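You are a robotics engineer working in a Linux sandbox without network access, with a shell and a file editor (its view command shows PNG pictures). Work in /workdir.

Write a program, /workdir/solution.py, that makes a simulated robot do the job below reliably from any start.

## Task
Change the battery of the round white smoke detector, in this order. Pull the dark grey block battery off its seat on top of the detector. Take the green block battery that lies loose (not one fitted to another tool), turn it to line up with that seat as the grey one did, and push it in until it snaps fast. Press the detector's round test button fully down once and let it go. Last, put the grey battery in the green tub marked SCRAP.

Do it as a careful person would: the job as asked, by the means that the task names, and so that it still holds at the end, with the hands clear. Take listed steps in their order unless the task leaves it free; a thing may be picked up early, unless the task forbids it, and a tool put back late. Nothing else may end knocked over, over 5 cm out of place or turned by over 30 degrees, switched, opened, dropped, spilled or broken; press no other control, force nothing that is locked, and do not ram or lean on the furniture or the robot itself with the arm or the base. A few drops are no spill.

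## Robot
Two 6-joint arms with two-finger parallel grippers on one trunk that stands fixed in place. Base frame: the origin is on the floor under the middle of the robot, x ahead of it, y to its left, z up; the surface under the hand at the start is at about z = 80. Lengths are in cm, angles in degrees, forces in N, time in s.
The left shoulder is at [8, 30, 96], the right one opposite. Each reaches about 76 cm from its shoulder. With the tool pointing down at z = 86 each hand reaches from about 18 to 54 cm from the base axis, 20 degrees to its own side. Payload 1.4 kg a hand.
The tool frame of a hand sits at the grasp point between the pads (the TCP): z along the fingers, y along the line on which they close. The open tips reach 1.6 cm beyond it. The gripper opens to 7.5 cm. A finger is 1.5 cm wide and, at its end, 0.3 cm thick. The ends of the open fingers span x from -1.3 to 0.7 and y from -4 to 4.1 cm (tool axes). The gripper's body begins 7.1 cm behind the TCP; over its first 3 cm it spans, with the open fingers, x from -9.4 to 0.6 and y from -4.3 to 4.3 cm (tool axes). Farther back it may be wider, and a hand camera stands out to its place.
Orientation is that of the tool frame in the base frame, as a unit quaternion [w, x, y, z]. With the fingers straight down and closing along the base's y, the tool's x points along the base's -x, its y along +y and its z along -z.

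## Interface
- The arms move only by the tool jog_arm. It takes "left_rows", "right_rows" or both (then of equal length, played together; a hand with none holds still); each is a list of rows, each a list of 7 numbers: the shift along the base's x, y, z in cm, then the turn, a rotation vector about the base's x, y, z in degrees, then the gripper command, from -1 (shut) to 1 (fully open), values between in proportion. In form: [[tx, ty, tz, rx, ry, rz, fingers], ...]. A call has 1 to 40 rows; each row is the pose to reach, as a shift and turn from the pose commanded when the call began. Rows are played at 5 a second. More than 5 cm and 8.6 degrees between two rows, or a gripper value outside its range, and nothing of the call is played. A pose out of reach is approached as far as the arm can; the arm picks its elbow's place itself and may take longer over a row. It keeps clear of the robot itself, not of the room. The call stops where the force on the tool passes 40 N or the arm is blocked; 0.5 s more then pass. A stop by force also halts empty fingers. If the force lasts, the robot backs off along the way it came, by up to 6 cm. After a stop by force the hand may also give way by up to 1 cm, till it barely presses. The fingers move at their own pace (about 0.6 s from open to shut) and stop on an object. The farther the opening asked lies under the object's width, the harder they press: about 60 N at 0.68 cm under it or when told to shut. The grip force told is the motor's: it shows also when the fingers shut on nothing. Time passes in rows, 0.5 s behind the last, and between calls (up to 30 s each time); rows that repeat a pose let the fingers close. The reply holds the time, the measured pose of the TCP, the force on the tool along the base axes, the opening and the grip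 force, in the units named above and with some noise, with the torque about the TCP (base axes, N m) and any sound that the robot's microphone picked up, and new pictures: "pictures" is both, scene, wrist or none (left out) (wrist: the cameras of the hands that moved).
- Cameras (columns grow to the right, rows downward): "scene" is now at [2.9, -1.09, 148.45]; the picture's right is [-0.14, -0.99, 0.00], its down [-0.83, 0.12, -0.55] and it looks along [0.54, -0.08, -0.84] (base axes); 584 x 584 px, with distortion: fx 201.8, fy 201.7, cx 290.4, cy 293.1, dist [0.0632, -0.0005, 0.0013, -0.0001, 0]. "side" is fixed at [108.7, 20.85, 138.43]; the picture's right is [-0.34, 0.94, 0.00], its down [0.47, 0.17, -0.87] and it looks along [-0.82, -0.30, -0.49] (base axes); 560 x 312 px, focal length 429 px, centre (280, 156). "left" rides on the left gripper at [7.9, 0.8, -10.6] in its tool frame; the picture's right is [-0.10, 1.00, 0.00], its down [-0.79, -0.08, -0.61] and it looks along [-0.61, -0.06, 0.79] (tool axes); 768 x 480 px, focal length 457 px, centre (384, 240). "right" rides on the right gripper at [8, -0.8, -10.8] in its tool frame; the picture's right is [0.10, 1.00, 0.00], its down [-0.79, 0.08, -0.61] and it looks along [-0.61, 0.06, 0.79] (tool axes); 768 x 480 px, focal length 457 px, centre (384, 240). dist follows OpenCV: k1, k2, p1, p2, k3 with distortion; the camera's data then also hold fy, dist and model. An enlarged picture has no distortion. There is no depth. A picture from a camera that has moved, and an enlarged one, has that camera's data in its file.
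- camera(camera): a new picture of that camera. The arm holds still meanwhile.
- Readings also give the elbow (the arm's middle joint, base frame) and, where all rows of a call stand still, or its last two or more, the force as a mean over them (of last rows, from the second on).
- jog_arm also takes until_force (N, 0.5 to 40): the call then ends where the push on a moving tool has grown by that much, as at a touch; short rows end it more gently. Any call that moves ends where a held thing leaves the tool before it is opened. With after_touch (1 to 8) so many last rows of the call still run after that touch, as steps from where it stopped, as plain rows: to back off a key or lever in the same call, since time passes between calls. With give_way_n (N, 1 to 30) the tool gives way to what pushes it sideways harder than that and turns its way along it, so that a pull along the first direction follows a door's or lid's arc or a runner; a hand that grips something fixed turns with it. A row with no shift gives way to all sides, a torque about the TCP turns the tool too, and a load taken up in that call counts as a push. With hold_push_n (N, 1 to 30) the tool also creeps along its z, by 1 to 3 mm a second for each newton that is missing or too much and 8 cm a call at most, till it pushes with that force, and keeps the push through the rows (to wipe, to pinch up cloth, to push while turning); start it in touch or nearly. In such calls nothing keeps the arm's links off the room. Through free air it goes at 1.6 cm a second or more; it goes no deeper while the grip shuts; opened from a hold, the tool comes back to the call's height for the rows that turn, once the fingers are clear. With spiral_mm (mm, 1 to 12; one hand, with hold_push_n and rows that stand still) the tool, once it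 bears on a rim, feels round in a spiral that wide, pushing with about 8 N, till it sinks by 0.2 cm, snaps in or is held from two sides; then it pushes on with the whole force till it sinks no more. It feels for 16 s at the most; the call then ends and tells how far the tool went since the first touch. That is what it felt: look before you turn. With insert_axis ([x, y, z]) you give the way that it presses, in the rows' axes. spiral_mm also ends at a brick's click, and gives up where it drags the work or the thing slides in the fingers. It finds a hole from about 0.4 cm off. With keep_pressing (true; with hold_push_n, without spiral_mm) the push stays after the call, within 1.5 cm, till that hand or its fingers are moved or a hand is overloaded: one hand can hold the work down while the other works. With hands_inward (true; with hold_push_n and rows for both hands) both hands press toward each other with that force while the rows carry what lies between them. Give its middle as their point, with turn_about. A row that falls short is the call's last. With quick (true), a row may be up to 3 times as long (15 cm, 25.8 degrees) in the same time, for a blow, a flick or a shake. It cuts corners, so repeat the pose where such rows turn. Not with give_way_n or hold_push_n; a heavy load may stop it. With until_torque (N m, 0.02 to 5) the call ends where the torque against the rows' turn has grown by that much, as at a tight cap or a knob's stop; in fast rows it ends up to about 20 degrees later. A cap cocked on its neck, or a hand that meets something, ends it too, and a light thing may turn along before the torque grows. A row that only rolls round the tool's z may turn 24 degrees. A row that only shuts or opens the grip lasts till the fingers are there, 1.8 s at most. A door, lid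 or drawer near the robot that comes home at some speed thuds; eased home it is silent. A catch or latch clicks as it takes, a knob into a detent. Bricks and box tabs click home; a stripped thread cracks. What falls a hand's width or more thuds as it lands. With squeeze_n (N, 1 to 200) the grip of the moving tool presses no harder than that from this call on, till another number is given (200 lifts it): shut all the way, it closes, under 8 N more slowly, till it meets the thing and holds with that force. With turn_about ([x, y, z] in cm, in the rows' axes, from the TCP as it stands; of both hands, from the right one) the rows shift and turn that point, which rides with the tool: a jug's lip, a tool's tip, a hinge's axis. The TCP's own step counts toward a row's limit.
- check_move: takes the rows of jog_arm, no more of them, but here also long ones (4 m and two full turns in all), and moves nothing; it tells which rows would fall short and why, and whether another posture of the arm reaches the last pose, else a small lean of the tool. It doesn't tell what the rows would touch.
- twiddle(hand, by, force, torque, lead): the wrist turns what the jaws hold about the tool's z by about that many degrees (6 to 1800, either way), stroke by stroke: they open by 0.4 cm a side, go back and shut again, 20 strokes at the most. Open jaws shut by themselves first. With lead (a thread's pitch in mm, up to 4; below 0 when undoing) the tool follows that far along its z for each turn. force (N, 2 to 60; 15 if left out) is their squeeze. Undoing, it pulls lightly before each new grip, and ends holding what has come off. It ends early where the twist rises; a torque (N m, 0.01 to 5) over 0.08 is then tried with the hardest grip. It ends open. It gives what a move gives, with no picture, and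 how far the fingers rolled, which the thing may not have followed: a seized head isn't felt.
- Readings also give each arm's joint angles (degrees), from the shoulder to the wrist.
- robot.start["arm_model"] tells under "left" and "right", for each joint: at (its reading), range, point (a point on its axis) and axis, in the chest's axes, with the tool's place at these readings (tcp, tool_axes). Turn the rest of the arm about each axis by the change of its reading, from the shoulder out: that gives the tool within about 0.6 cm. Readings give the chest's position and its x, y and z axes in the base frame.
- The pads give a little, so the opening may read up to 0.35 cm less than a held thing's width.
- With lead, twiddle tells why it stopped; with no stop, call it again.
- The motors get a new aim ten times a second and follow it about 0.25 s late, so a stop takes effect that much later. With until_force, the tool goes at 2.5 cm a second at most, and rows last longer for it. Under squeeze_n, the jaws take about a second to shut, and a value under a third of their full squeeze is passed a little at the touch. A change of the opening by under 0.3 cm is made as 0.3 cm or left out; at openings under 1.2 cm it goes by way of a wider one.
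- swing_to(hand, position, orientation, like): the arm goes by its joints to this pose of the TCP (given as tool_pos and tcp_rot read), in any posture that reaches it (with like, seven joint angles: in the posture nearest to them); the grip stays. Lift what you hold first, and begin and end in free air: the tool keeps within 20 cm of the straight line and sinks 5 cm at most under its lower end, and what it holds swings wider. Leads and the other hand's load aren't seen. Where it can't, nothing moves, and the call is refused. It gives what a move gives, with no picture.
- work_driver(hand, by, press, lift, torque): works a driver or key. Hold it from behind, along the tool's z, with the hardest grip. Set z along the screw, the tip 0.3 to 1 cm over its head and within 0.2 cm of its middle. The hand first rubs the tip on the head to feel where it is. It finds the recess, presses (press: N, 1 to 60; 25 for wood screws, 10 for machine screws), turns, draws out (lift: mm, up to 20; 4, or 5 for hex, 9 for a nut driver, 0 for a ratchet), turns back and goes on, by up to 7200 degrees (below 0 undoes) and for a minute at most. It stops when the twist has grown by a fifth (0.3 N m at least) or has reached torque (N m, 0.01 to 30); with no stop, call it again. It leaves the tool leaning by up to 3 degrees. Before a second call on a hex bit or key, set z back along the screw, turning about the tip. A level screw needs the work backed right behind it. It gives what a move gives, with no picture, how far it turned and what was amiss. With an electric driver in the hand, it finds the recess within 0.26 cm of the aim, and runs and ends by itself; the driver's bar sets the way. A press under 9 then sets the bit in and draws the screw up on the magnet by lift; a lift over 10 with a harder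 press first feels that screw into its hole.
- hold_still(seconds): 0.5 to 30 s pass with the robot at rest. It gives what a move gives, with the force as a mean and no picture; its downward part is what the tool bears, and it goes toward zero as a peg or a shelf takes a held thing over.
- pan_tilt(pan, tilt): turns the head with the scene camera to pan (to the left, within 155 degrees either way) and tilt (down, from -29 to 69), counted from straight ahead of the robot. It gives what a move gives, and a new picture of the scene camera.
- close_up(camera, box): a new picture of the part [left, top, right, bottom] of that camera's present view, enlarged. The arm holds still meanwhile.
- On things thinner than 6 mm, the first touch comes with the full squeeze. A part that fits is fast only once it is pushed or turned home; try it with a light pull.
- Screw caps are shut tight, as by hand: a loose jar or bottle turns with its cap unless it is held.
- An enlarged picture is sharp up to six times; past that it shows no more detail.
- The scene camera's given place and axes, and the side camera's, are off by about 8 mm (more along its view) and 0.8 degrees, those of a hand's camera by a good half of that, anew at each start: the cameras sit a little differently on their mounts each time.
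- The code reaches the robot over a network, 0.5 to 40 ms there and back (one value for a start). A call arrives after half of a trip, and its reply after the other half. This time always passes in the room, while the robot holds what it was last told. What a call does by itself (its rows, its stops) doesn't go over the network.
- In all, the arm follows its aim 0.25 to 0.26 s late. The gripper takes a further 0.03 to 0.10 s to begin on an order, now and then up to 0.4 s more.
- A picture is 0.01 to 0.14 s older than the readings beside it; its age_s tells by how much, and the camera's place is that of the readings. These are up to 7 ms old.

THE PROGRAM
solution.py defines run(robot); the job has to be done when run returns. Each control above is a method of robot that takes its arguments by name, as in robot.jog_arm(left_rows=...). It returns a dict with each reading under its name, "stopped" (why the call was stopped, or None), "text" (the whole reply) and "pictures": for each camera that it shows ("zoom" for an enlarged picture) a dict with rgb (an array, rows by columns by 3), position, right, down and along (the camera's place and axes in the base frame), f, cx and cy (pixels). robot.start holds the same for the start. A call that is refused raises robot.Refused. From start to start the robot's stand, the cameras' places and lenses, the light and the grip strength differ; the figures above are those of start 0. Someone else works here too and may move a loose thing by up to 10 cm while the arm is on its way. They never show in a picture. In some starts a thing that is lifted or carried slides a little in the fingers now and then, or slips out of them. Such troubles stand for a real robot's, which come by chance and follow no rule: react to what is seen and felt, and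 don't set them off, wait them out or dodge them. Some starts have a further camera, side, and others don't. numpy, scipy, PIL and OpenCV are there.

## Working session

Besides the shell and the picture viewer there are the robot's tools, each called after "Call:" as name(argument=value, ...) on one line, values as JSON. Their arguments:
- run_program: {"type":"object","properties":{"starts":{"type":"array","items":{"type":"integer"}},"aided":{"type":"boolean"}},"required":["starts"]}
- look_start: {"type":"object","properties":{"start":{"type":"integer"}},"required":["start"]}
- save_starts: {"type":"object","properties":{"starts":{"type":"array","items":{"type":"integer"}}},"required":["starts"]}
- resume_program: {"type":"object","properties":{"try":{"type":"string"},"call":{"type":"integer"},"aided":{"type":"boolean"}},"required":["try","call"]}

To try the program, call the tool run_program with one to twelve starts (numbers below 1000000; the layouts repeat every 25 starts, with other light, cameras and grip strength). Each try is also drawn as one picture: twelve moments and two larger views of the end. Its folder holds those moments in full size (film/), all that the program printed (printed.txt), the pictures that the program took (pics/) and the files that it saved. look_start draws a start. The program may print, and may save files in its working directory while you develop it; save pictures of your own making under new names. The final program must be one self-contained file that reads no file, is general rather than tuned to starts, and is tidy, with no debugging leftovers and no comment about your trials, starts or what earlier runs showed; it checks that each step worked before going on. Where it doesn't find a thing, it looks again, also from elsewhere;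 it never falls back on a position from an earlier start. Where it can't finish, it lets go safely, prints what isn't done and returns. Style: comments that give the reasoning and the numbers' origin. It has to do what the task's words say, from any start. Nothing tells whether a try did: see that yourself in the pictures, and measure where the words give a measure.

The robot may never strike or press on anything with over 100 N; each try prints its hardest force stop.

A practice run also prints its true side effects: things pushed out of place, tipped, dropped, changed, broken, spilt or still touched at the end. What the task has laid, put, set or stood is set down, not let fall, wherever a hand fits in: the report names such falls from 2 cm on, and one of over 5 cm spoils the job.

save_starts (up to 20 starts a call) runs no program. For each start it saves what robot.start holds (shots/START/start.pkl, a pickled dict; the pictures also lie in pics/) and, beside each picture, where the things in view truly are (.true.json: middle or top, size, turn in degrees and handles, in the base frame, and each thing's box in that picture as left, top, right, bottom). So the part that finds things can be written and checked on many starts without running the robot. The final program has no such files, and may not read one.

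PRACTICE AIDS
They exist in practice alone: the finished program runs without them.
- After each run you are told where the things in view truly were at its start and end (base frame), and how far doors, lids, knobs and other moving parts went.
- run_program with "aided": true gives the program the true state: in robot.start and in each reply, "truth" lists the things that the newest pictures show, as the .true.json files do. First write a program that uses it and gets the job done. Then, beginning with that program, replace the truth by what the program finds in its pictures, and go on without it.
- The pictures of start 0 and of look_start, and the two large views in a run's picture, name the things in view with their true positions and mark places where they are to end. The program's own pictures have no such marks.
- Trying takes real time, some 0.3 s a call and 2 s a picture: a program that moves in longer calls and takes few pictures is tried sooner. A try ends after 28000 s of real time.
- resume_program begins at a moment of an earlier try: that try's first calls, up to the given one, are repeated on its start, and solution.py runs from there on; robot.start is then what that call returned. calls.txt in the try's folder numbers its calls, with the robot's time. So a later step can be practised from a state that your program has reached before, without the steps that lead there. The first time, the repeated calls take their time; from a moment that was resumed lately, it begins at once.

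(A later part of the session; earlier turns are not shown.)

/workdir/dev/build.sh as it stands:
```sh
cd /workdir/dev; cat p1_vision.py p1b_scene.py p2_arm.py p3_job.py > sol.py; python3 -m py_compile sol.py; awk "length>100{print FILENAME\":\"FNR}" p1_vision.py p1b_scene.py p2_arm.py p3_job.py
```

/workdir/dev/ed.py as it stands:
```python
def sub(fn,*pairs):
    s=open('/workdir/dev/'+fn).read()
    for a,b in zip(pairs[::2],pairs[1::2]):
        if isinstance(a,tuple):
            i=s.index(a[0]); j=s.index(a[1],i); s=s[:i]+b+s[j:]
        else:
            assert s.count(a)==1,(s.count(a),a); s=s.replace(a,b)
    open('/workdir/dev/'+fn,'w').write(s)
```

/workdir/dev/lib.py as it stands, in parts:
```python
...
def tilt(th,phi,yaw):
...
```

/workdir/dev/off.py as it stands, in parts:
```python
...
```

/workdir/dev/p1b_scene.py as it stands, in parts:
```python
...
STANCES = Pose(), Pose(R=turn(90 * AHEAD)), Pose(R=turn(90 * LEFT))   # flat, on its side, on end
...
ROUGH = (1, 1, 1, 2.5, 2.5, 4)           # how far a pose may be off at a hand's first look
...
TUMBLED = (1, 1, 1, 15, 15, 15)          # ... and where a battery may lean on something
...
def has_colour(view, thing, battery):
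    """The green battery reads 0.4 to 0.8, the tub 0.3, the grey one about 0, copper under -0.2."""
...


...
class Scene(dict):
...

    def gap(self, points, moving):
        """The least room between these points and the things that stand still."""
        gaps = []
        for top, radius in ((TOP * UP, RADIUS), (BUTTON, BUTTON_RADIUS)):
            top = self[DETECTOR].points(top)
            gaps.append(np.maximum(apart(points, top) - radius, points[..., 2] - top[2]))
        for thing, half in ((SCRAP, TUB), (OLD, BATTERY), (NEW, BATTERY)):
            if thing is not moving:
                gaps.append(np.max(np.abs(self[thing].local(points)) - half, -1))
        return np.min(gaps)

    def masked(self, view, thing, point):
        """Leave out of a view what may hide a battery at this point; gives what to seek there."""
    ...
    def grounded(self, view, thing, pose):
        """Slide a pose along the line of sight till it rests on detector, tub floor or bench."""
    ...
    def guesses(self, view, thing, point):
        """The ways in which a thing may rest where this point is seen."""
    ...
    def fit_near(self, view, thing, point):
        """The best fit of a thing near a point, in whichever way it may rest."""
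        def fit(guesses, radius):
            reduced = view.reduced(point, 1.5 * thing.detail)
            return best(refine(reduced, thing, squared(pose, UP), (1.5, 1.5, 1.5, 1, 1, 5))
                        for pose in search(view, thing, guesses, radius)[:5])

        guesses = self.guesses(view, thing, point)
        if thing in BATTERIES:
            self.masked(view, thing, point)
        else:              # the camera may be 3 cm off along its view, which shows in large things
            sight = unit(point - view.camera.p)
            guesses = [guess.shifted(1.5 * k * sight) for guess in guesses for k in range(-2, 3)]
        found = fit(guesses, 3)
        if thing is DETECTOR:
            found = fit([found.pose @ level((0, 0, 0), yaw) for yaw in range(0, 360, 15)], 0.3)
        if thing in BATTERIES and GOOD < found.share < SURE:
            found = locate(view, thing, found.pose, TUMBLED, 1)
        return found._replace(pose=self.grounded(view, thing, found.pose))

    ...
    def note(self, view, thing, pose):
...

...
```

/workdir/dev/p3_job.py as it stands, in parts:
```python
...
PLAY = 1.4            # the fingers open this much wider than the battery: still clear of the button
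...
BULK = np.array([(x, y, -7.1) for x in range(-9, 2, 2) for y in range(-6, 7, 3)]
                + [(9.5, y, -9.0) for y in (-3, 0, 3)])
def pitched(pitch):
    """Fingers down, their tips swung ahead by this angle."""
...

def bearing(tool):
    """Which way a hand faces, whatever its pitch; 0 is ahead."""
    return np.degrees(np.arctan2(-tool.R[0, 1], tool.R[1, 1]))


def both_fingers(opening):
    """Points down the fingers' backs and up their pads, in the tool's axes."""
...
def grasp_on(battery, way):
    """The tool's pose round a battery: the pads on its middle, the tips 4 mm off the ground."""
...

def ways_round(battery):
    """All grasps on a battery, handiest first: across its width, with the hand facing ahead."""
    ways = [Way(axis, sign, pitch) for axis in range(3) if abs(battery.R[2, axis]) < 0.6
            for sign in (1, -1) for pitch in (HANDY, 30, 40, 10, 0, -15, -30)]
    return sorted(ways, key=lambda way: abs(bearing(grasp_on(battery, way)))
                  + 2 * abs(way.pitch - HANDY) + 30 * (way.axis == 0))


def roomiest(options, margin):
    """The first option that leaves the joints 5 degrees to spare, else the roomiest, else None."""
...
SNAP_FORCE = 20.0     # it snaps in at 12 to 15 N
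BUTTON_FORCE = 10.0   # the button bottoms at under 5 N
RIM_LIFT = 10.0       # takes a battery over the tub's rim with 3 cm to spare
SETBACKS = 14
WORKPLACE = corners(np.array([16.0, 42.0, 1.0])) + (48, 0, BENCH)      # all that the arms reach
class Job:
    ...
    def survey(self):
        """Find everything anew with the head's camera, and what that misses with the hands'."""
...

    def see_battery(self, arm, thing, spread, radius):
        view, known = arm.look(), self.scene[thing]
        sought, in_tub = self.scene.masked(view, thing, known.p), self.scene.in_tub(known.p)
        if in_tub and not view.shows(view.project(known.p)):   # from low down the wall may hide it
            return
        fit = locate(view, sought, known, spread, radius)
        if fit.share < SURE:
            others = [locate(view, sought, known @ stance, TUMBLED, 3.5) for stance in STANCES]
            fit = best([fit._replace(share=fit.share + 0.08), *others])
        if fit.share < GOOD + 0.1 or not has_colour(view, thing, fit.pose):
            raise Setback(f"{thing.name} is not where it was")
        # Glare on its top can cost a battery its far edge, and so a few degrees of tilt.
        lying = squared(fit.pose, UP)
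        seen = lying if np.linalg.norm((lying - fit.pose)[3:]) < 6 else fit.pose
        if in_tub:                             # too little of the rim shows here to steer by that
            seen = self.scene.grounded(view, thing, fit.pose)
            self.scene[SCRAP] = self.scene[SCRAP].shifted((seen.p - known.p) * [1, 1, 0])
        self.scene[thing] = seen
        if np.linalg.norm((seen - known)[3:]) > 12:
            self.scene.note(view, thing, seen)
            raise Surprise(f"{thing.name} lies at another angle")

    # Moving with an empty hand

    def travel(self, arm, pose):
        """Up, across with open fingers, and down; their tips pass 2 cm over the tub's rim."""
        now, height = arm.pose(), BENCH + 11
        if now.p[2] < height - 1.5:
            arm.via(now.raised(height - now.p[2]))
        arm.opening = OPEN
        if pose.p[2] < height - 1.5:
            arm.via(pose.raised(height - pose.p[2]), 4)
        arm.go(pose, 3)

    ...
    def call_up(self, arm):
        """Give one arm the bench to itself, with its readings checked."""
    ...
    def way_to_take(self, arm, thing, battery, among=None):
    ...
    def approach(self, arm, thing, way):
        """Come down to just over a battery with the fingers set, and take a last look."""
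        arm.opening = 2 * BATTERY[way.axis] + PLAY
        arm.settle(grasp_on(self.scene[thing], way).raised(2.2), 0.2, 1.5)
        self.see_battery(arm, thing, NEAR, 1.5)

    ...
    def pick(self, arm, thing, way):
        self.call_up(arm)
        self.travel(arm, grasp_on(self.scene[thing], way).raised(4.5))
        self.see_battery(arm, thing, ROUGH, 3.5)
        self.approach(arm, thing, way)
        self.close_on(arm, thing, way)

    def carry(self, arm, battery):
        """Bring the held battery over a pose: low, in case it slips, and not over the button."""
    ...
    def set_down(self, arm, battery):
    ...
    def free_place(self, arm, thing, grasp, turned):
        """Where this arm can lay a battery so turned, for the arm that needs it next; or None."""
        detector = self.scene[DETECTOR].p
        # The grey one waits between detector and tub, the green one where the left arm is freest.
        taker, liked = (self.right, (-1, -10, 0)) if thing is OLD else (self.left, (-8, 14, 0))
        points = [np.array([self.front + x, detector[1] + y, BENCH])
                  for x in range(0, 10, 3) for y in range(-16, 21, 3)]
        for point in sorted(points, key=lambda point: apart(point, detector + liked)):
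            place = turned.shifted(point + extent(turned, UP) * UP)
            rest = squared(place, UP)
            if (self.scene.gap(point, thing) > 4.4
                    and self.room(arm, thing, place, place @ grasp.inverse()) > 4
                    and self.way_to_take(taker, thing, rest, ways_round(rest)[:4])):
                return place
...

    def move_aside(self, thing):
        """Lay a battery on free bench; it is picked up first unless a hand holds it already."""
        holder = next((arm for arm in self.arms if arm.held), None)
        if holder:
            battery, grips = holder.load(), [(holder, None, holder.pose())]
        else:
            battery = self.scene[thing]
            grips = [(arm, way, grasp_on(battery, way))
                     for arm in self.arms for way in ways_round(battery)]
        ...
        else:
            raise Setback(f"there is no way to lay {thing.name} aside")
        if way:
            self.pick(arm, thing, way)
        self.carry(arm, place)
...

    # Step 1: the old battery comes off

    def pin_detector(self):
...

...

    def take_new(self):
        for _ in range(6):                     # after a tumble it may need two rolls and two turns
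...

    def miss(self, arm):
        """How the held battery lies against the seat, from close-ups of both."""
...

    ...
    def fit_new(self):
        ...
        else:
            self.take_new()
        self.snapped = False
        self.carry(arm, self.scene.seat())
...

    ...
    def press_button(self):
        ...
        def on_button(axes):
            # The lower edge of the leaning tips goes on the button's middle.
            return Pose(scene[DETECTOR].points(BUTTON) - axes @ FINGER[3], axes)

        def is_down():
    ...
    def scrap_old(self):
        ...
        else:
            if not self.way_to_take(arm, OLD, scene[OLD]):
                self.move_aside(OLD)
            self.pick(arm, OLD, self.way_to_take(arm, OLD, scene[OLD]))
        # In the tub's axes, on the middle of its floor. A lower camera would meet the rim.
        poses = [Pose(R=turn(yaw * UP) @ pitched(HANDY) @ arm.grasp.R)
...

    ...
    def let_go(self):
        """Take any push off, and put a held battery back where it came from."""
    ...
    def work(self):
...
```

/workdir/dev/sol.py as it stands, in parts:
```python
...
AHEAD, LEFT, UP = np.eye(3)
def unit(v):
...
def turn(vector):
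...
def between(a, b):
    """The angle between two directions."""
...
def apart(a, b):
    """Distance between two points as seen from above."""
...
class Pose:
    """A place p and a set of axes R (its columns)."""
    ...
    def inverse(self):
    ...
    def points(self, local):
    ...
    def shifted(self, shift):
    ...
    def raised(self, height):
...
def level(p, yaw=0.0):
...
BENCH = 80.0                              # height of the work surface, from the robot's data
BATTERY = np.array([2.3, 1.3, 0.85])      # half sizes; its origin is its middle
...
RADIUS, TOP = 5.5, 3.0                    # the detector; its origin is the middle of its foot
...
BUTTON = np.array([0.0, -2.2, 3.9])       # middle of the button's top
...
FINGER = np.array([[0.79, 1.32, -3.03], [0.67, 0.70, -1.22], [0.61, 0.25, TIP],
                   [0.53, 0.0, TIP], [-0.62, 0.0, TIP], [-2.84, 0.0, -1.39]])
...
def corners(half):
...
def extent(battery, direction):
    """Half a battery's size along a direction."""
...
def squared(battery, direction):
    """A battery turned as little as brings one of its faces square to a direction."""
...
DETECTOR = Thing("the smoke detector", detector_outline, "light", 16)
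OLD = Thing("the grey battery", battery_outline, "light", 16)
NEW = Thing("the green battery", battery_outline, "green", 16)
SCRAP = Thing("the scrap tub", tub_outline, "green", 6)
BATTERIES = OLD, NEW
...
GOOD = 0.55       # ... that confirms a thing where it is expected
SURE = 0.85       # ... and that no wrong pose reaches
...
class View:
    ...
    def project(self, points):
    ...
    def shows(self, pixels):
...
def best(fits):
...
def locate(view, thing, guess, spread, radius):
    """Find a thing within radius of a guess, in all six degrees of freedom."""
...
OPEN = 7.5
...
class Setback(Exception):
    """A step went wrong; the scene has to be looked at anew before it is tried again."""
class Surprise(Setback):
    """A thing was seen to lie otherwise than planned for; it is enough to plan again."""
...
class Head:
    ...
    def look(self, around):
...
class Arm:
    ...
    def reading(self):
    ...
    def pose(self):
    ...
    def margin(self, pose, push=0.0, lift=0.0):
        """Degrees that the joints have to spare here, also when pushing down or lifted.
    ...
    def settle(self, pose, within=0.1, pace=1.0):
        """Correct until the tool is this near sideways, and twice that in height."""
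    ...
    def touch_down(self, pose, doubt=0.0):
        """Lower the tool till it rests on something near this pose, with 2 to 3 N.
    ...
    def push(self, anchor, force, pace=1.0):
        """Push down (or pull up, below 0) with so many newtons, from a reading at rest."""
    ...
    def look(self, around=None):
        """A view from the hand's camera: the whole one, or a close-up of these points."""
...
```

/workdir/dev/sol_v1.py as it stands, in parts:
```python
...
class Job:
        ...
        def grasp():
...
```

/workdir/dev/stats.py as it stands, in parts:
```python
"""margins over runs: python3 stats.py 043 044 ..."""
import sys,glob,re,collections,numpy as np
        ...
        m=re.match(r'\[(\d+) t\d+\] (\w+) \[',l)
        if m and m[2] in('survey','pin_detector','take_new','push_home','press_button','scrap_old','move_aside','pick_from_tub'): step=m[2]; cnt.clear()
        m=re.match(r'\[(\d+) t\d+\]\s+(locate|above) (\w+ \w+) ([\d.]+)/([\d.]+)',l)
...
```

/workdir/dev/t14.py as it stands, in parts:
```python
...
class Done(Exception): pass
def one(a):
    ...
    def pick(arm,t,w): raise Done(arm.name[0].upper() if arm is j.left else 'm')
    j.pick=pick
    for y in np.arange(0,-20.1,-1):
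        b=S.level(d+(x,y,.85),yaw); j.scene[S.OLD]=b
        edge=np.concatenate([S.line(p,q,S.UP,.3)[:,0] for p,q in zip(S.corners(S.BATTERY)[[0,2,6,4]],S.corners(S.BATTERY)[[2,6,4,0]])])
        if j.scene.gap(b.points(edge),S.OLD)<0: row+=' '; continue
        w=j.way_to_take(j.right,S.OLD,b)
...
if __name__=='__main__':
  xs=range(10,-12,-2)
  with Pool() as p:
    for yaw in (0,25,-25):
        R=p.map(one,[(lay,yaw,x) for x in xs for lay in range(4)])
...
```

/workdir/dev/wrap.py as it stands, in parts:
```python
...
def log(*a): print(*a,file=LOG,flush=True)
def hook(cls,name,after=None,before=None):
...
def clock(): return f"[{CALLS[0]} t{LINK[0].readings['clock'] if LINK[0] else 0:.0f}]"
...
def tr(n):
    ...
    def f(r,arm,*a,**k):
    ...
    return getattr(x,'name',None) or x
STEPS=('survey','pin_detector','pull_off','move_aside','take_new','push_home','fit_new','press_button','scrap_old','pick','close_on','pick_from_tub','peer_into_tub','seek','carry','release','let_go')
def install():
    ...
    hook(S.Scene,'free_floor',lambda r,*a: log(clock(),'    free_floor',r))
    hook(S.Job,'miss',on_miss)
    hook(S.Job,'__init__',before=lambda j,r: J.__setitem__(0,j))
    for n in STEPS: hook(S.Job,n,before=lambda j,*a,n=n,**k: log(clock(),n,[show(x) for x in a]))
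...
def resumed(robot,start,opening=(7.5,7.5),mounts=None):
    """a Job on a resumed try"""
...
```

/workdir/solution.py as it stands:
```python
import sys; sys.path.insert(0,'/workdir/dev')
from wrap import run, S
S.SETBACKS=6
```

```bash
cd /workdir/dev; cat > /tmp/e.py <<'E'
from ed import sub
sub('p1b_scene.py',
'''    def gap(self, points, moving):''',
'''    def is_resting(self, battery):
        """Whether a battery reaches down to the bench or the detector; wrong fits tend to float."""
        floors = [BENCH, BENCH + TOP] if apart(battery.p, self[DETECTOR].p) < RADIUS else [BENCH]
        return np.abs(battery.p[2] - extent(battery, UP) - floors).min() < 0.9

    def gap(self, points, moving):''',
'''        if thing in BATTERIES and GOOD < found.share < SURE:
            found = locate(view, thing, found.pose, TUMBLED, 1)
''','''        if thing in BATTERIES:                 # at the search's edge a wrong stance may have won
            found = best([found, fit(self.guesses(view, thing, found.pose.p), 1.5)])
            if GOOD < found.share < SURE:
                found = locate(view, thing, found.pose, TUMBLED, 1)
''')
sub('p3_job.py',
('    def see_battery(','    # Moving with an empty hand'),
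'''    def see_battery(self, arm, thing, spread, radius):
        def is_likely(fit, share):
            return (fit.share > share and has_colour(view, thing, fit.pose)
                    and (in_tub or fit.shown > 0.6 and self.scene.is_resting(fit.pose)))

        view, known = arm.look(), self.scene[thing]
        sought, in_tub = self.scene.masked(view, thing, known.p), self.scene.in_tub(known.p)
        if in_tub and not view.shows(view.project(known.p)):   # from low down the wall may hide it
            return
        fit = locate(view, sought, known, spread, radius)
        if not is_likely(fit, SURE):           # it may lie on another face, or lean on something
            fits = [locate(view, sought, known @ stance, TUMBLED, 3.5) for stance in STANCES]
            fits = [other for other in fits if is_likely(other, GOOD + 0.1 if in_tub else SURE)]
            if is_likely(fit, GOOD + 0.1):
                fits.append(fit._replace(share=fit.share + 0.08))
            if not fits:
                raise Setback(f"{thing.name} is not where it was")
            fit = best(fits)
        # Glare on its top can cost a battery its far edge, and so a few degrees of tilt.
        lying = squared(fit.pose, UP)
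        seen = lying if np.linalg.norm((lying - fit.pose)[3:]) < 6 else fit.pose
        if in_tub:                             # too little of the rim shows here to steer by that
            seen = self.scene.grounded(view, thing, fit.pose)
            self.scene[SCRAP] = self.scene[SCRAP].shifted((seen.p - known.p) * [1, 1, 0])
        self.scene[thing] = seen
        if np.linalg.norm((seen - known)[3:]) > 12 or apart(seen.p, known.p) > 2:
            self.scene.note(view, thing, seen)
            raise Surprise(f"{thing.name} lies otherwise than expected")

''',
'''    def travel(self, arm, pose):
        """Up, across with open fingers, and down; their tips pass 2 cm over the tub's rim."""''',
'''    def travel(self, arm, pose, opening=OPEN):
        """Up, across while the fingers are set, and down; their tips pass 2 cm over the tub."""''',
'''        arm.opening = OPEN
        if pose.p[2]''','''        arm.opening = opening
        if pose.p[2]''',
'''        self.travel(arm, grasp_on(self.scene[thing], way).raised(4.5))
''','''        self.travel(arm, grasp_on(self.scene[thing], way).raised(4.5), opening_for(way))
''',
'''        arm.opening = 2 * BATTERY[way.axis] + PLAY
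        arm.settle(grasp_on(self.scene[thing], way).raised(2.2)''','''        arm.opening = opening_for(way)
        arm.settle(grasp_on(self.scene[thing], way).raised(2.2)''',
'''        arm.opening = 2 * BATTERY[way.axis] + PLAY
        arm.settle(grasp_on(self.scene[OLD]''','''        arm.opening = opening_for(way)
        arm.settle(grasp_on(self.scene[OLD]''',
'''def ways_round(battery):''','''def opening_for(way):
    return 2 * BATTERY[way.axis] + PLAY


def ways_round(battery):''',
'''def bearing(tool):''','''def touching(point, axes):
    """The shut hand with the lower edge of its leaning tips on a point."""
    return Pose(point - axes @ FINGER[3], axes)


def bearing(tool):''',
'''            # The lower edge of the leaning tips goes on the button's middle.
            return Pose(scene[DETECTOR].points(BUTTON) - axes @ FINGER[3], axes)
''','''            return touching(scene[DETECTOR].points(BUTTON), axes)
''',
'''BUTTON_FORCE = 10.0   # the button bottoms at under 5 N
''','''BUTTON_FORCE = 10.0   # the button bottoms at under 5 N
DRAG_FORCE = 5.0      # well over the 2 N by which the joints' friction makes a push waver
''',
'''        else:
            raise Setback(f"there is no way to lay {thing.name} aside")
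''','''        else:
            if holder:
                raise Setback(f"there is no room to lay {thing.name} aside")
            return self.drag_clear(thing)
''',
'''    # Step 1: the old battery comes off
''','''    def drag_plan(self, thing):
        """An arm, the axes of its hand, and a shift that takes a battery to where it is freest."""
        battery, scene = self.scene[thing], self.scene
        top, edge = battery.p + extent(battery, UP) * UP, battery.points(corners(BATTERY))
        edge = np.linspace(edge, np.roll(edge, 2, 0), 5).reshape(-1, 3)
        hand, least = np.r_[both_fingers(0), BULK], min(scene.gap(edge, thing), 1) - 0.1

        def room(arm, axes, shift):
            tools = [touching(top + share * shift, axes) for share in (0, 0.5, 1)]
            swept = np.concatenate([tool.points(hand) for tool in tools])
            gap = min(scene.gap(swept, thing), swept[:, 2].min() - BENCH)
            if gap < 0:
                return -np.inf
            return min(10 * gap, *(arm.margin(tool, DRAG_FORCE, 4) for tool in tools))

        def merit(shift):
            return min(scene.gap(battery.p + shift, thing), 6) - 0.4 * shift[0]

        shifts = [level((0, 0, 0), yaw).points(length * AHEAD)
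                  for yaw in range(0, 360, 30) for length in (3, 5)]
        for shift in sorted(shifts, key=merit, reverse=True):
            if (battery.p[0] + shift[0] > self.front
                    and scene.gap(edge + np.linspace(0, shift, 8)[:, None], thing) > least):
                plan = roomiest([(arm, turn(yaw * UP) @ pitched(pitch), shift)
                                 for pitch in (25, 35, 45) for yaw in (0, -20, 20, -40, 40, -60, 60)
                                 for arm in (self.right, self.left)], lambda plan: room(*plan))
                if plan:
                    return plan
        raise Setback(f"{thing.name} lies where the fingers cannot get at it")

    def drag_clear(self, thing):
        """Slide a battery that lies too near a wall or too far off under the shut finger tips."""
        def on_top():
            return touching(self.scene[thing].p + extent(self.scene[thing], UP) * UP, axes)

        arm, axes, shift = self.drag_plan(thing)
        self.call_up(arm)
        self.travel(arm, on_top().raised(4), 0.0)
        self.see_battery(arm, thing, ROUGH, 3.5)
        arm.touch_down(on_top(), doubt=0.3)
        anchor = arm.reading()
        arm.push(anchor, DRAG_FORCE)
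        arm.push(anchor.shifted(shift), DRAG_FORCE, 0.5)
        arm.push(arm.reading(), 0)
        self.scene[thing] = self.scene[thing].shifted(shift)

    # Step 1: the old battery comes off
''',
'''            if not self.way_to_take(arm, OLD, scene[OLD]):
                self.move_aside(OLD)
            self.pick(arm, OLD, self.way_to_take(arm, OLD, scene[OLD]))
''','''            way = self.way_to_take(arm, OLD, scene[OLD], handy(scene[OLD]))
            if not way:
                self.move_aside(OLD)
                raise Setback("the grey battery had to be shifted first")
            self.pick(arm, OLD, way)
''')
sub('p3_job.py','way = self.way_to_take(arm, OLD, scene[OLD], handy(scene[OLD]))','way = self.way_to_take(arm, OLD, scene[OLD])')
sub('wrap.py',"'carry','release','let_go')","'carry','release','let_go','drag_clear')","    hook(S.Job,'miss',on_miss)","    hook(S.Job,'miss',on_miss)\n    hook(S.Job,'drag_plan',lambda r,*a: log(clock(),'    drag_plan',r[0].name,S.bearing(S.Pose(R=r[1])).round(),S.between(r[1][:,2],-S.UP).round(),r[2]))")
E
PYTHONPATH=. python3 /tmp/e.py; cd ..; sh dev/build.sh
cat > dev/exp_r.py <<'E'
import sys,os; sys.path.insert(0,'/workdir/dev')
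import wrap, numpy as np
from wrap import S
S.SETBACKS=4
START=37
def main(robot):
    j=wrap.resumed(robot,START)
    j.snapped=j.pressed=True
    j.scene[S.OLD]=S.level((49,0,80.85))
    j.work()
def run(robot): wrap.run(robot,main)
E
cp dev/exp_r.py solution.py; sed -n 116,124p runs/043_start37/calls.txt; ls shots | tr '\n' ' '
```

```text
p3_job.py:218
116 145.8 s jog_arm
117 147.3 s jog_arm
118 148.8 s jog_arm
119 152.4 s jog_arm
120 152.4 s close_up
121 152.4 s close_up
122 153.1 s close_up
123 153.2 s close_up
124 153.4 s close_up
0 1 10 11 12 13 14 15 16 17 18 19 2 20 21 22 23 24 25 26 27 28 29 3 30 31 32 33 34 35 36 37 38 39 4 5 6 7 8 9 
```

Call:
resume_program(try="043_start37", call=121, aided=true)

```text
start 37: the program ran to its end; ended at 222 s after 53 calls; force stops 0; side effects: none; picture: runs/044_start37/film.png
truly, at the start (base frame, cm): smoke detector middle [50.0, 10.0, 81.5], turned 0.0 degrees; smoke detector test button middle [50.0, 7.8, 83.4], slid to -0.0 (shut 0.0, open 0.4); grey block battery middle [50.0, 12.0, 83.9], turned 0.0 degrees; green offcut tub middle [52.0, -18.0, 83.5], turned -90.0 degrees; pipe offcut middle [49.2, -21.0, 81.1], turned -81.0 degrees; green block battery middle [50.0, 23.0, 80.8], turned 0.0 degrees; pipe offcut middle [52.2, -20.9, 81.1], turned -63.0 degrees; pipe offcut middle [49.2, -14.0, 81.1], turned -90.0 degrees; pipe offcut middle [52.2, -13.9, 81.1], turned -72.0 degrees; pipe offcut middle [55.2, -13.9, 81.1], turned -54.0 degrees; oak moulding middle [67.0, -39.0, 84.0], turned -90.0 degrees; fixing batten middle [68.0, 37.0, 82.2], turned -90.0 degrees; skirting sample middle [67.5, -16.0, 85.9], turned -90.0 degrees; stud offcut middle [68.0, 12.0, 83.1], turned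 -90.0 degrees; claw hammer middle [80.8, 31.3, 81.6], turned -90.0 degrees; fluted dowel middle [81.0, -20.0, 85.2], slid to 0.0 (shut 0.0, open 2.5)
truly, at the end (base frame, cm): smoke detector middle [50.1, 10.0, 81.5], turned 0.0 degrees; smoke detector test button middle [50.1, 7.8, 83.4], slid to -0.0 (shut 0.0, open 0.4); grey block battery middle [55.3, -19.3, 81.2], turned 2.0 degrees; green offcut tub middle [52.3, -19.1, 83.5], turned -88.0 degrees; pipe offcut middle [49.5, -22.0, 81.2], turned -79.0 degrees; pipe offcut middle [52.5, -21.9, 81.2], turned -61.0 degrees; pipe offcut middle [49.3, -15.1, 81.2], turned -88.0 degrees; green block battery middle [50.1, 12.0, 83.9], turned 0.0 degrees; pipe offcut middle [52.3, -14.9, 81.2], turned -70.0 degrees; oak moulding middle [67.0, -39.0, 84.0], turned -90.0 degrees; fixing batten middle [68.0, 37.0, 82.2], turned -90.0 degrees; pipe offcut middle [55.3, -14.6, 81.1], turned -49.0 degrees; sunk screw head middle [68.0, 27.0, 84.4], turned to -0.0 degrees (shut 0.0, open 360.0)
truly, parts that move: smoke detector test button slides from 0 (shut) to 4 (open) mm: -0 at the start, -0 to 4 on the way, -0 at the end; fluted dowel slides from 0 (shut) to 25 (open) mm: 0 at the start, 0 to 0 on the way, 0 at the end; glue gun switch turns from -8 (shut) to 8 (open) degrees: -8 at the start, -8 to -8 on the way, -8 at the end; drill driver chuck turns from 0 (shut) to 360 (open) degrees: -0 at the start, -0 to -0 on the way, -0 at the end; sunk screw head turns from 0 (shut) to 360 (open) degrees: -0 at the start, -0 to -0 on the way, -0 at the end; middle screw head turns from 0 (shut) to 360 (open) degrees: -0 at the start, -0 to -0 on the way, -0 at the end; left screw head turns from 0 (shut) to 360 (open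) degrees: -0 at the start, -0 to -0 on the way, -0 at the end; proud nail slides from 0 (shut) to 16 (open) mm: 0 at the start, 0 to 0 on the way, 0 at the end
done: pull off the grey battery
done: snap in the green battery
done: press the test button
setback: the grey battery had to be shifted first
done: put the grey battery in the tub
```

```bash
cd /workdir; grep -v -e mount -e let_go -e oriented -e 'above smoke' -e 'above green' runs/044_start37/log.txt | sed 's/ battery//; s/  */ /g' | cut -c1-165 | head -42 | tail -38
```

```text
[6 t152] fit_new []
[6 t152] >> done: snap in the green
[6 t152] press_button []
[6 t152] >> done: press the test button
[6 t152] scrap_old []
[6 t152] move_aside ['the grey']
[6 t152] drag_clear ['the grey']
[6 t152] drag_plan right -0.0 25.0 [-4.33 2.5 0. ]
[8 t163] locate smoke detector 0.90/0.90 [49.9 9.92 79.61] [ 1.5 1.9 -1.5] d [-0.2 -1.5 -0.4 1.5 1.9 -2.3] | true [50.1, 10.0, 81.5] y0.0 t0 o005
[8 t163] align right [0.01 1.43 0.19] [-1.5 -1.9 2.3]
[11 t167] locate grey 0.94/0.85 [51.03 -4.33 80.76] [ 0.5 -0. -0.8] d [-0. -0. -0.1 0.5 -0.1 0. ] | true [50.9, -5.7, 80.8] y-1.0 t0 o006
[12 t168] settle r [0.15] [50.84 -4.34 84.32] err [-0.01 -0.02 0.06 0.23 0.16 0.26] F [-0.5, -0.4, 2.0] w 0.0
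[15 t171] touch_down r [] [50.92 -4.24 83.44] err [ 0.07 0.08 0.18 0.23 -0.09 0.27] F [-1.5, -1.0, 5.3] w 0.0
[16 t172] push r [5.0] [50.97 -4.45 83.41] err [ 0.05 -0.21 -0.03 0. 0.25 0. ] F [0.4, 1.8, 3.7] w 0.0
[17 t175] push r [5.0, 0.5] [47.92 -2.63 83.39] err [ 1.33 -0.89 -0.05 -0.75 -1.73 -0.52] F [6.2, 1.0, 3.8] w 0.0
[18 t176] push r [0] [48.14 -2.82 83.49] err [ 0.22 -0.19 0.1 0.02 -0.22 -0.11] F [-0.1, 0.4, 1.3] w 0.0
[18 t176] >> setback: the grey had to be shifted first
[18 t176] survey []
[23 t182] above scrap tub 1.00/1.00 [ 52.54 -17.66 83.5 ] [0. 0. 2.8] | true [52.3, -19.1, 83.5] y-88.0 t0 o008
[24 t182] above grey 1.00/1.00 [48.89 -3.14 80.85] [ 0. 0. -0.4] | true [48.7, -4.5, 80.8] y-1.0 t0 o009
[25 t182] scrap_old []
[25 t182] pick ['right', 'the grey', (1, 1, 22)]
[27 t188] locate smoke detector 0.89/0.90 [50.12 11.43 80. ] [0.1 0. 0.8] d [-0. 0. -0. 0.1 0. -0. ] | true [50.1, 10.0, 81.5] y0.0 t0 o011
[27 t188] align right [0.01 1.44 0.2 ] [-1.7 -1.9 2.4]
[30 t191] locate grey 1.00/1.00 [48.85 -3.25 80.69] [-0. -0.9 -0.8] d [-0. -0.1 -0.2 -0. -0.9 -0.3] | true [48.7, -4.5, 80.8] y-1.0 t0 o012
[31 t192] settle r [0.2, 1.5] [48.48 -3.41 84.25] err [-0. -0.16 0.12 0.24 0.13 -0.02] F [-0.5, -0.1, 0.8] w 4.0
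[32 t192] locate grey 0.99/1.00 [48.95 -3.33 80.78] [ 0.2 -0.2 -1. ] d [ 0.1 -0.1 0.1 0.2 -0.2 -0.2] | true [48.7, -4.5, 80.8] y-1.0 t0 o013
[32 t192] close_on ['right', 'the grey', (1, 1, 22)]
[33 t194] settle r [0.12] [48.61 -3.26 82.1 ] err [0.03 0.07 0.09 0.24 0.13 0.19] F [-0.5, 0.5, 1.0] w 4.0
[34 t195] fingers r [0.0] [48.61 -3.32 81.95] err F [-1.2, 0.0, 1.2] w 2.51
[34 t195] carry ['right', '[ 53.53 -17.61 81.16] [ 0. -0.1 2.8]']
[37 t200] locate scrap tub 1.00/0.47 [ 52.44 -17.8 83.45] [ 0.3 -0.9 2.4] d [-0.1 -0.1 -0. 0.3 -0.8 -0.5] | true [52.3, -19.1, 83.5] y-88.0 t0 o014
[37 t200] align right [0.13 1.48 0.24] [-2. -1.1 2.4]
[37 t200] free_floor [ 3.3 -0.3 -0. ]
[39 t203] settle r [0.15] [ 55.47 -18. 84.81] err [ 0.07 -0.02 0.13 -0.03 0.11 0.16] F [-1.2, 0.1, 1.0] w 2.5
[46 t209] touch_down r [] [ 55.46 -18.1 82.5 ] err [ 0.06 -0.12 0.02 -0. -0.01 0.05] F [2.0, 1.5, 4.5] w 2.5
[46 t209] release ['right']
[48 t211] fingers r [3.9] [ 55.35 -18.12 82.55] err F [-4.7, -0.2, 0.1] w 3.9
```

```bash
cd /workdir/dev; cat > /tmp/e.py <<'E'
from ed import sub
sub('p3_job.py',
'''        arm.push(anchor.shifted(shift), DRAG_FORCE, 0.5)
''','''        # The arm gives about 2 cm before the battery begins to slide.
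        arm.push(anchor.shifted(shift + 2 * unit(shift)), DRAG_FORCE, 0.5)
''',
'''            way = self.way_to_take(arm, OLD, scene[OLD])
            if not way:
                self.move_aside(OLD)
                raise Setback("the grey battery had to be shifted first")
            self.pick(arm, OLD, way)
''','''            self.take(arm, OLD, lambda: self.way_to_take(arm, OLD, scene[OLD]))
''',
('    def take_new(self):','    def miss(self, arm):'),'',
'''            self.take_new()
''','''            self.take(arm, NEW, self.way_to_fit)
''',
'''    # Step 1: the old battery comes off
''','''    def take(self, arm, thing, suitable_way):
        """Pick a battery up, after laying it anew for as long as no grasp suits its next use."""
        for _ in range(6):                     # after a tumble it may need two rolls and two turns
            way = suitable_way()
            if way:
                return self.pick(arm, thing, way)
            self.move_aside(thing)
            self.survey()
        raise Setback(f"{thing.name} cannot be laid to suit the {arm.name} hand")

    # Step 1: the old battery comes off
''',
'(self.right, (-1, -10, 0))','(self.right, (-5, -10, 0))')
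sub('wrap.py',"'take_new',","'take',")
sub('stats.py',"'take_new',","'take',")
sub('t14.py',"    j.pick=pick\n","    j.pick=pick\n    def drag(t):\n        p=j.drag_plan(t); raise Done('d' if p[0] is j.right else 'D')\n    j.drag_clear=drag\n","np.arange(0,-20.1,-1)","np.arange(-1,-16.1,-1.5)","xs=range(10,-12,-2)","xs=range(10,-8,-3)","(0,25,-25)","(0,30,-30,90)","S.OLD)<0: row","S.OLD)<1e-6: row")
E
PYTHONPATH=. python3 /tmp/e.py; cd ..; sh dev/build.sh; cd dev; time python3 t14.py
```

```text
p3_job.py:218
yaw 0
  10 | LLDDdLL.ddd | ddddm....dd | LLoo.....dd | ddddd...mdd
   7 |   DL....mdd |   .......dd |   .......md |   dd.....dd
   4 |     D....dd |     o....md |     o....om |     d....dd
   1 |     L....dd |     o....oo |     o....oo |     o....mm
  -2 |     L.....L |     o....oo |     o....oo |     o....oo
  -5 |     ......o |     ......o |     ......o |     ......o
yaw 30
  10 | LLLm.ddddd  | ......dddd  | ......dddd  | m....ddddd 
   7 |   D..Ldddd  |   d...dddm  |   d...LLmm  |   d...dddd 
   4 |     ....Ld  |     ....oo  |     .....o  |     ....dd 
   1 |      ...LL  |      ...oo  |      ...oo  |      ...Lm 
  -2 |      ...LL  |      ...oo  |      ...oo  |      ...oo 
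  -5 |     .....oo |     .....oo |     .....oo |     .....oo
yaw -30
  10 | LLLLddddddd | doodddddmm. | oooLLL..... | ddmdddd.ddd
   7 |   LLLLLdd.  |   Lddm....  |   LL......  |   LLddd.m. 
   4 |     LL....  |     ......  |     ......  |     d..... 
   1 |      D....  |      .....  |      .....  |      d.... 
  -2 |     oo....  |     o.....  |     o.....  |     oo.... 
  -5 |    o......  |    o......  |    o......  |    o...... 
yaw 90
  10 | LLDDdLLodd  | ddddmooodd  | LL..oooodd  | dddddooodd 
   7 | LDDDoooodd  | oddooooodd  | oL..oooodm  | Ldddoooodd 
   4 |     DDoodd  |     .ooodm  |     ..oo..  |     ddoodd 
   1 |      LooLd  |      .oo..  |      .oo..  |      doomm 
  -2 |      oooo.  |      .ooo.  |      .ooo.  |      oooo. 
  -5 |     oooooo  |     oooooo  |     oooooo  |     oooooo 
real	1m43.335s
user	3m22.164s
sys	0m1.098s
```

```bash
cd /workdir; cat > dev/scen.py <<'E'
"""scenario harness: the robot lays a battery in awkward places, then has to take it again"""
import sys; sys.path.insert(0,'/workdir/dev')
import wrap, numpy as np
from wrap import S, log, clock
def rel(j,x,y,yaw,stance=0):
    d=j.scene[S.DETECTOR].p; p=S.level(d+(x,y,0),yaw)@S.STANCES[stance]; return p.raised(S.extent(p,S.UP))
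def put(j,thing,target,depth=0):
    b=j.scene[thing]
    for flip in S.FLIPS[:2]:
      for arm in (j.right,j.left):
        t=target@flip
        for way in S.ways_round(b):
            g=S.grasp_on(b,way); grasp=g.inverse()@b
            if abs(S.bearing(t@grasp.inverse()))<110 and j.room(arm,thing,t,t@grasp.inverse())>1 and j.room(arm,thing,b,g)>2:
                j.pick(arm,thing,way); j.carry(arm,t); j.set_down(arm,t); return
    assert depth==0
    j.scene[thing]=target; arm,axes,shift=j.drag_plan(thing); j.scene[thing]=b
    put(j,thing,target.shifted(shift),1)
    j.drag_plan=lambda t:(arm,axes,-shift); j.drag_clear(thing); del j.drag_plan
def retry(j,f,n=5):
    fresh=False
    for k in range(n):
        try:
            j.let_go()
            if not fresh: j.survey()
            return f()
        except S.Setback as e: S.print('setback:',e); fresh=isinstance(e,S.Surprise)
    S.print('GAVE UP'); return 'fail'
def grey(j,cases):
    for c in cases:
        S.print('--- placing',c)
        if retry(j,lambda: put(j,S.OLD,rel(j,*c)))=='fail': return
        j.survey(); S.print('--- TEST',c,wrap.tr('grey block battery'),'tub',wrap.tr('green offcut tub'))
        def test():
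            j.take(j.right,S.OLD,lambda: j.way_to_take(j.right,S.OLD,j.scene[S.OLD])); j.move_aside(S.OLD)
        if retry(j,test)=='fail': return
        j.survey(); S.print('--- OK',wrap.tr('grey block battery'),'tub',wrap.tr('green offcut tub'),'det',wrap.tr('smoke detector'))
E
cat > solution.py <<'E'
import sys; sys.path.insert(0,'/workdir/dev')
import wrap, scen
from wrap import S
def main(robot):
    j=wrap.resumed(robot,37); j.snapped=j.pressed=True; j.scene[S.OLD]=S.level((49,0,80.85))
    scen.retry(j,lambda: (j.take(j.right,S.OLD,lambda: j.way_to_take(j.right,S.OLD,j.scene[S.OLD])), j.move_aside(S.OLD)))
    scen.grey(j,[(4.5,-17,0),(1,-15.3,30),(-2,-7.3,0),(4,-7.5,90),(-5,-17,0)])
    j.work()
def run(robot): wrap.run(robot,main)
E
grep -n 'press the test' runs/043_start38/log.txt
```

```text
87:[87 t117] >> done: press the test button
```

Call:
resume_program(try="043_start37", call=121, aided=true)

```text
start 37: the program ran to its end; ended at 830 s after 570 calls; force stops 0; side effects: none; picture: runs/045_start37/film.png
truly, at the start (base frame, cm): smoke detector middle [50.0, 10.0, 81.5], turned 0.0 degrees; smoke detector test button middle [50.0, 7.8, 83.4], slid to -0.0 (shut 0.0, open 0.4); grey block battery middle [50.0, 12.0, 83.9], turned 0.0 degrees; green offcut tub middle [52.0, -18.0, 83.5], turned -90.0 degrees; pipe offcut middle [49.2, -21.0, 81.1], turned -81.0 degrees; green block battery middle [50.0, 23.0, 80.8], turned 0.0 degrees; pipe offcut middle [52.2, -20.9, 81.1], turned -63.0 degrees; pipe offcut middle [49.2, -14.0, 81.1], turned -90.0 degrees; pipe offcut middle [52.2, -13.9, 81.1], turned -72.0 degrees; pipe offcut middle [55.2, -13.9, 81.1], turned -54.0 degrees; oak moulding middle [67.0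, -39.0, 84.0], turned -90.0 degrees; fixing batten middle [68.0, 37.0, 82.2], turned -90.0 degrees; skirting sample middle [67.5, -16.0, 85.9], turned -90.0 degrees; stud offcut middle [68.0, 12.0, 83.1], turned -90.0 degrees; claw hammer middle [80.8, 31.3, 81.6], turned -90.0 degrees; fluted dowel middle [81.0, -20.0, 85.2], slid to 0.0 (shut 0.0, open 2.5)
truly, at the end (base frame, cm): smoke detector middle [50.1, 10.0, 81.5], turned 0.0 degrees; smoke detector test button middle [50.1, 7.8, 83.4], slid to -0.0 (shut 0.0, open 0.4); grey block battery middle [55.1, -20.0, 81.2], turned -175.0 degrees; green offcut tub middle [52.3, -20.2, 83.5], turned -85.0 degrees; pipe offcut middle [49.7, -22.9, 81.2], turned -76.0 degrees; pipe offcut middle [52.8, -22.6, 81.1], turned -56.0 degrees; pipe offcut middle [49.3, -15.9, 81.2], turned -85.0 degrees; green block battery middle [50.1, 12.0, 83.9], turned 0.0 degrees; pipe offcut middle [52.4, -15.6, 81.2], turned -67.0 degrees; oak moulding middle [67.0, -39.0, 84.0], turned -90.0 degrees; fixing batten middle [68.0, 37.0, 82.2], turned -90.0 degrees; pipe offcut middle [55.4, -15.3, 81.2], turned -49.0 degrees; sunk screw head middle [68.0, 27.0, 84.4], turned to -0.0 degrees (shut 0.0, open 360.0)
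truly, parts that move: smoke detector test button slides from 0 (shut) to 4 (open) mm: -0 at the start, -0 to -0 on the way, -0 at the end; fluted dowel slides from 0 (shut) to 25 (open) mm: 0 at the start, 0 to 0 on the way, 0 at the end; middle screw head turns from 0 (shut) to 360 (open) degrees: -0 at the start, -0 to -0 on the way, -0 at the end; middle screw slides from 0 (shut) to 22 (open) mm: -0 at the start, -0 to -0 on the way, -0 at the end; left screw head turns from 0 (shut) to 360 (open) degrees: -0 at the start, -0 to -0 on the way, -0 at the end; left screw slides from 0 (shut) to 22 (open) mm: -0 at the start, -0 to -0 on the way, -0 at the end; proud nail slides from 0 (shut) to 16 (open) mm: 0 at the start, 0 to 0 on the way, 0 at the end; sunk screw head turns from 0 (shut) to 360 (open) degrees: -0 at the start, -0 to -0 on the way, -0 at the end
--- placing (4.5, -17, 0)
--- TEST (4.5, -17, 0) [54.4, -6.1, 80.8] y-2.0 t0 tub [52.3, -19.1, 83.5] y-88.0 t0
--- OK [44.9, 0.1, 80.8] y-1.0 t0 tub [52.3, -19.1, 83.5] y-88.0 t0 det [50.1, 10.0, 81.5] y0.0 t0
--- placing (1, -15.3, 30)
--- TEST (1, -15.3, 30) [50.8, -5.3, 80.8] y30.0 t0 tub [52.1, -19.5, 83.5] y-86.0 t0
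--- OK [45.1, 0.0, 80.8] y30.0 t0 tub [52.1, -19.5, 83.5] y-86.0 t0 det [50.1, 10.0, 81.5] y0.0 t0
--- placing (-2, -7.3, 0)
--- TEST (-2, -7.3, 0) [48.2, 2.8, 80.8] y-1.0 t0 tub [52.1, -19.5, 83.5] y-86.0 t0
--- OK [45.0, 0.1, 80.8] y0.0 t0 tub [52.1, -19.5, 83.5] y-86.0 t0 det [50.1, 10.0, 81.5] y0.0 t0
--- placing (4, -7.5, 90)
--- TEST (4, -7.5, 90) [52.1, 0.4, 80.8] y103.0 t0 tub [52.1, -19.5, 83.5] y-86.0 t0
--- OK [45.0, 0.0, 80.8] y102.0 t0 tub [52.1, -19.5, 83.5] y-86.0 t0 det [50.1, 10.0, 81.5] y0.0 t0
--- placing (-5, -17, 0)
--- TEST (-5, -17, 0) [45.3, -6.8, 80.8] y180.0 t0 tub [52.1, -19.5, 83.5] y-86.0 t0
--- OK [45.0, 0.0, 80.8] y-180.0 t0 tub [52.3, -20.2, 83.5] y-85.0 t0 det [50.1, 10.0, 81.5] y0.0 t0
done: pull off the grey battery
done: snap in the green battery
done: press the test button
done: put the grey battery in the tub
```

```bash
cd /workdir; grep -e '>>' -e '] pick' -e drag_plan -e STOPPED -e 'heard' runs/045_start37/log.txt | sed 's/ battery//; s/  */ /g' | cut -c1-90 | sed -n 4,36p; awk '/TEST \(-5/{p=1} p' runs/045_start37/log.txt | grep -e locate -e settle -e carry -e 'above scrap' | sed 's/ battery//; s/  */ /g' | cut -c1-150 | head -12
cat > solution.py <<'E'
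import sys; sys.path.insert(0,'/workdir/dev')
import wrap, scen
from wrap import S
def main(robot):
    j=wrap.resumed(robot,38,(0,7.5)); j.snapped=j.pressed=True; j.scene[S.OLD]=S.level((49,-10,80.85))
    scen.grey(j,[(1,-15.8,0),(4,-16,0),(-2,-7.3,0),(1,-14.5,30),(4,-14.5,0),(-11,-12,-25)])
    j.work()
def run(robot): wrap.run(robot,main)
E
```

```text
[59 t219] drag_plan right -20.0 35.0 [-2.5 4.33 0. ]
[59 t219] pick ['right', 'the grey', (1, 1, 22)]
[103 t279] >> --- TEST (4.5, -17, 0) [54.4, -6.1, 80.8] y-2.0 t0 tub [52.3, -19.1, 83.5] y
[108 t279] drag_plan right -0.0 25.0 [-4.33 2.5 0. ]
[129 t310] pick ['right', 'the grey', (1, 1, 22)]
[160 t345] >> --- OK [44.9, 0.1, 80.8] y-1.0 t0 tub [52.3, -19.1, 83.5] y-88.0 t0 det [50.
[160 t345] >> --- placing (1, -15.3, 30)
[165 t345] pick ['left', 'the grey', (0, 1, 30)]
[193 t392] >> --- TEST (1, -15.3, 30) [50.8, -5.3, 80.8] y30.0 t0 tub [52.1, -19.5, 83.5] 
[198 t392] pick ['left', 'the grey', (0, 1, 30)]
[230 t433] pick ['right', 'the grey', (1, 1, 22)]
[262 t467] >> --- OK [45.1, 0.0, 80.8] y30.0 t0 tub [52.1, -19.5, 83.5] y-86.0 t0 det [50.
[262 t467] >> --- placing (-2, -7.3, 0)
[267 t467] pick ['left', 'the grey', (0, 1, 22)]
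[297 t506] >> --- TEST (-2, -7.3, 0) [48.2, 2.8, 80.8] y-1.0 t0 tub [52.1, -19.5, 83.5] y-
[302 t506] pick ['left', 'the grey', (0, 1, 22)]
[334 t550] pick ['right', 'the grey', (1, 1, 22)]
[366 t585] >> --- OK [45.0, 0.1, 80.8] y0.0 t0 tub [52.1, -19.5, 83.5] y-86.0 t0 det [50.1
[366 t585] >> --- placing (4, -7.5, 90)
[371 t585] drag_plan right -0.0 35.0 [-2.5 -4.33 0. ]
[371 t585] pick ['left', 'the grey', (0, 1, 30)]
[418 t660] >> --- TEST (4, -7.5, 90) [52.1, 0.4, 80.8] y103.0 t0 tub [52.1, -19.5, 83.5] y
[423 t660] pick ['right', 'the grey', (0, -1, 30)]
[454 t696] >> --- OK [45.0, 0.0, 80.8] y102.0 t0 tub [52.1, -19.5, 83.5] y-86.0 t0 det [50
[454 t696] >> --- placing (-5, -17, 0)
[459 t696] pick ['right', 'the grey', (0, -1, 10)]
[496 t749] >> --- TEST (-5, -17, 0) [45.3, -6.8, 80.8] y180.0 t0 tub [52.1, -19.5, 83.5] y
[501 t749] pick ['right', 'the grey', (1, 1, 22)]
[532 t785] >> --- OK [45.0, 0.0, 80.8] y-180.0 t0 tub [52.3, -20.2, 83.5] y-85.0 t0 det [5
[537 t785] >> done: pull off the grey
[537 t785] >> done: snap in the green
[537 t785] >> done: press the test button
[537 t785] pick ['right', 'the grey', (1, 1, 22)]
[499 t749] above scrap tub 1.00/1.00 [ 52.33 -18.06 83.5 ] [0. 0. 4.3] | true [52.1, -19.5, 83.5] y-86.0 t0 o140
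[503 t756] locate smoke detector 0.92/0.90 [50.13 11.4 79.97] [0. 0. 0.8] d [ 0. -0. -0. 0. 0. 0.] | true [50.1, 10.0, 81.5] y0.0 t0 o143
[506 t760] locate grey 1.00/1.00 [45.37 -5.41 80.71] [-0.1 -1.6 0.1] d [-0.1 0.1 -0.1 -0. -1.6 -0.4] | true [45.3, -6.8, 80.8] y180.0 t0 o144
[507 t761] settle r [0.2, 1.5] [45.14 -5.38 84.18] err [ 0.15 0.03 0.04 0.17 -0.3 0.33] F [1.0, -0.9, 2.0] w 4.0
[508 t761] locate grey 1.00/1.00 [45.35 -5.43 80.73] [ 0.3 -0.2 0.2] d [-0. -0. 0. 0.3 -0.2 0.1] | true [45.3, -6.8, 80.8] y180.0 t0 o145
[511 t764] settle r [0.12] [45.08 -5.38 81.96] err [ 0.1 0.06 -0. 0.19 -0.07 0.16] F [2.6, 2.1, -1.9] w 4.0
[512 t766] carry ['right', '[45.13 1.42 80.85] [-0. 0. 0.4]']
[515 t770] settle r [0.15] [44.81 1.41 84.13] err [-0.05 -0. -0.15 0.11 0.36 0.22] F [-4.0, -3.9, -1.2] w 2.51
[530 t785] above scrap tub 1.00/1.00 [ 52.6 -18.75 83.5 ] [0. 0. 5.8] | true [52.3, -20.2, 83.5] y-85.0 t0 o147
[535 t785] above scrap tub 1.00/1.00 [ 52.6 -18.74 83.5 ] [0. 0. 5.9] | true [52.3, -20.2, 83.5] y-85.0 t0 o151
[539 t792] locate smoke detector 0.91/0.89 [50.12 11.43 79.99] [-0. 0. 0.8] d [-0. 0. -0. -0. 0. -0.] | true [50.1, 10.0, 81.5] y0.0 t0 o154
[542 t795] locate grey 1.00/1.00 [45.24 1.2 80.8 ] [-0.1 -1.1 0.4] d [ 0.1 -0.1 -0. -0.1 -1.1 -0.5] | true [45.0, 0.0, 80.8] y-180.0 t0 o155
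```

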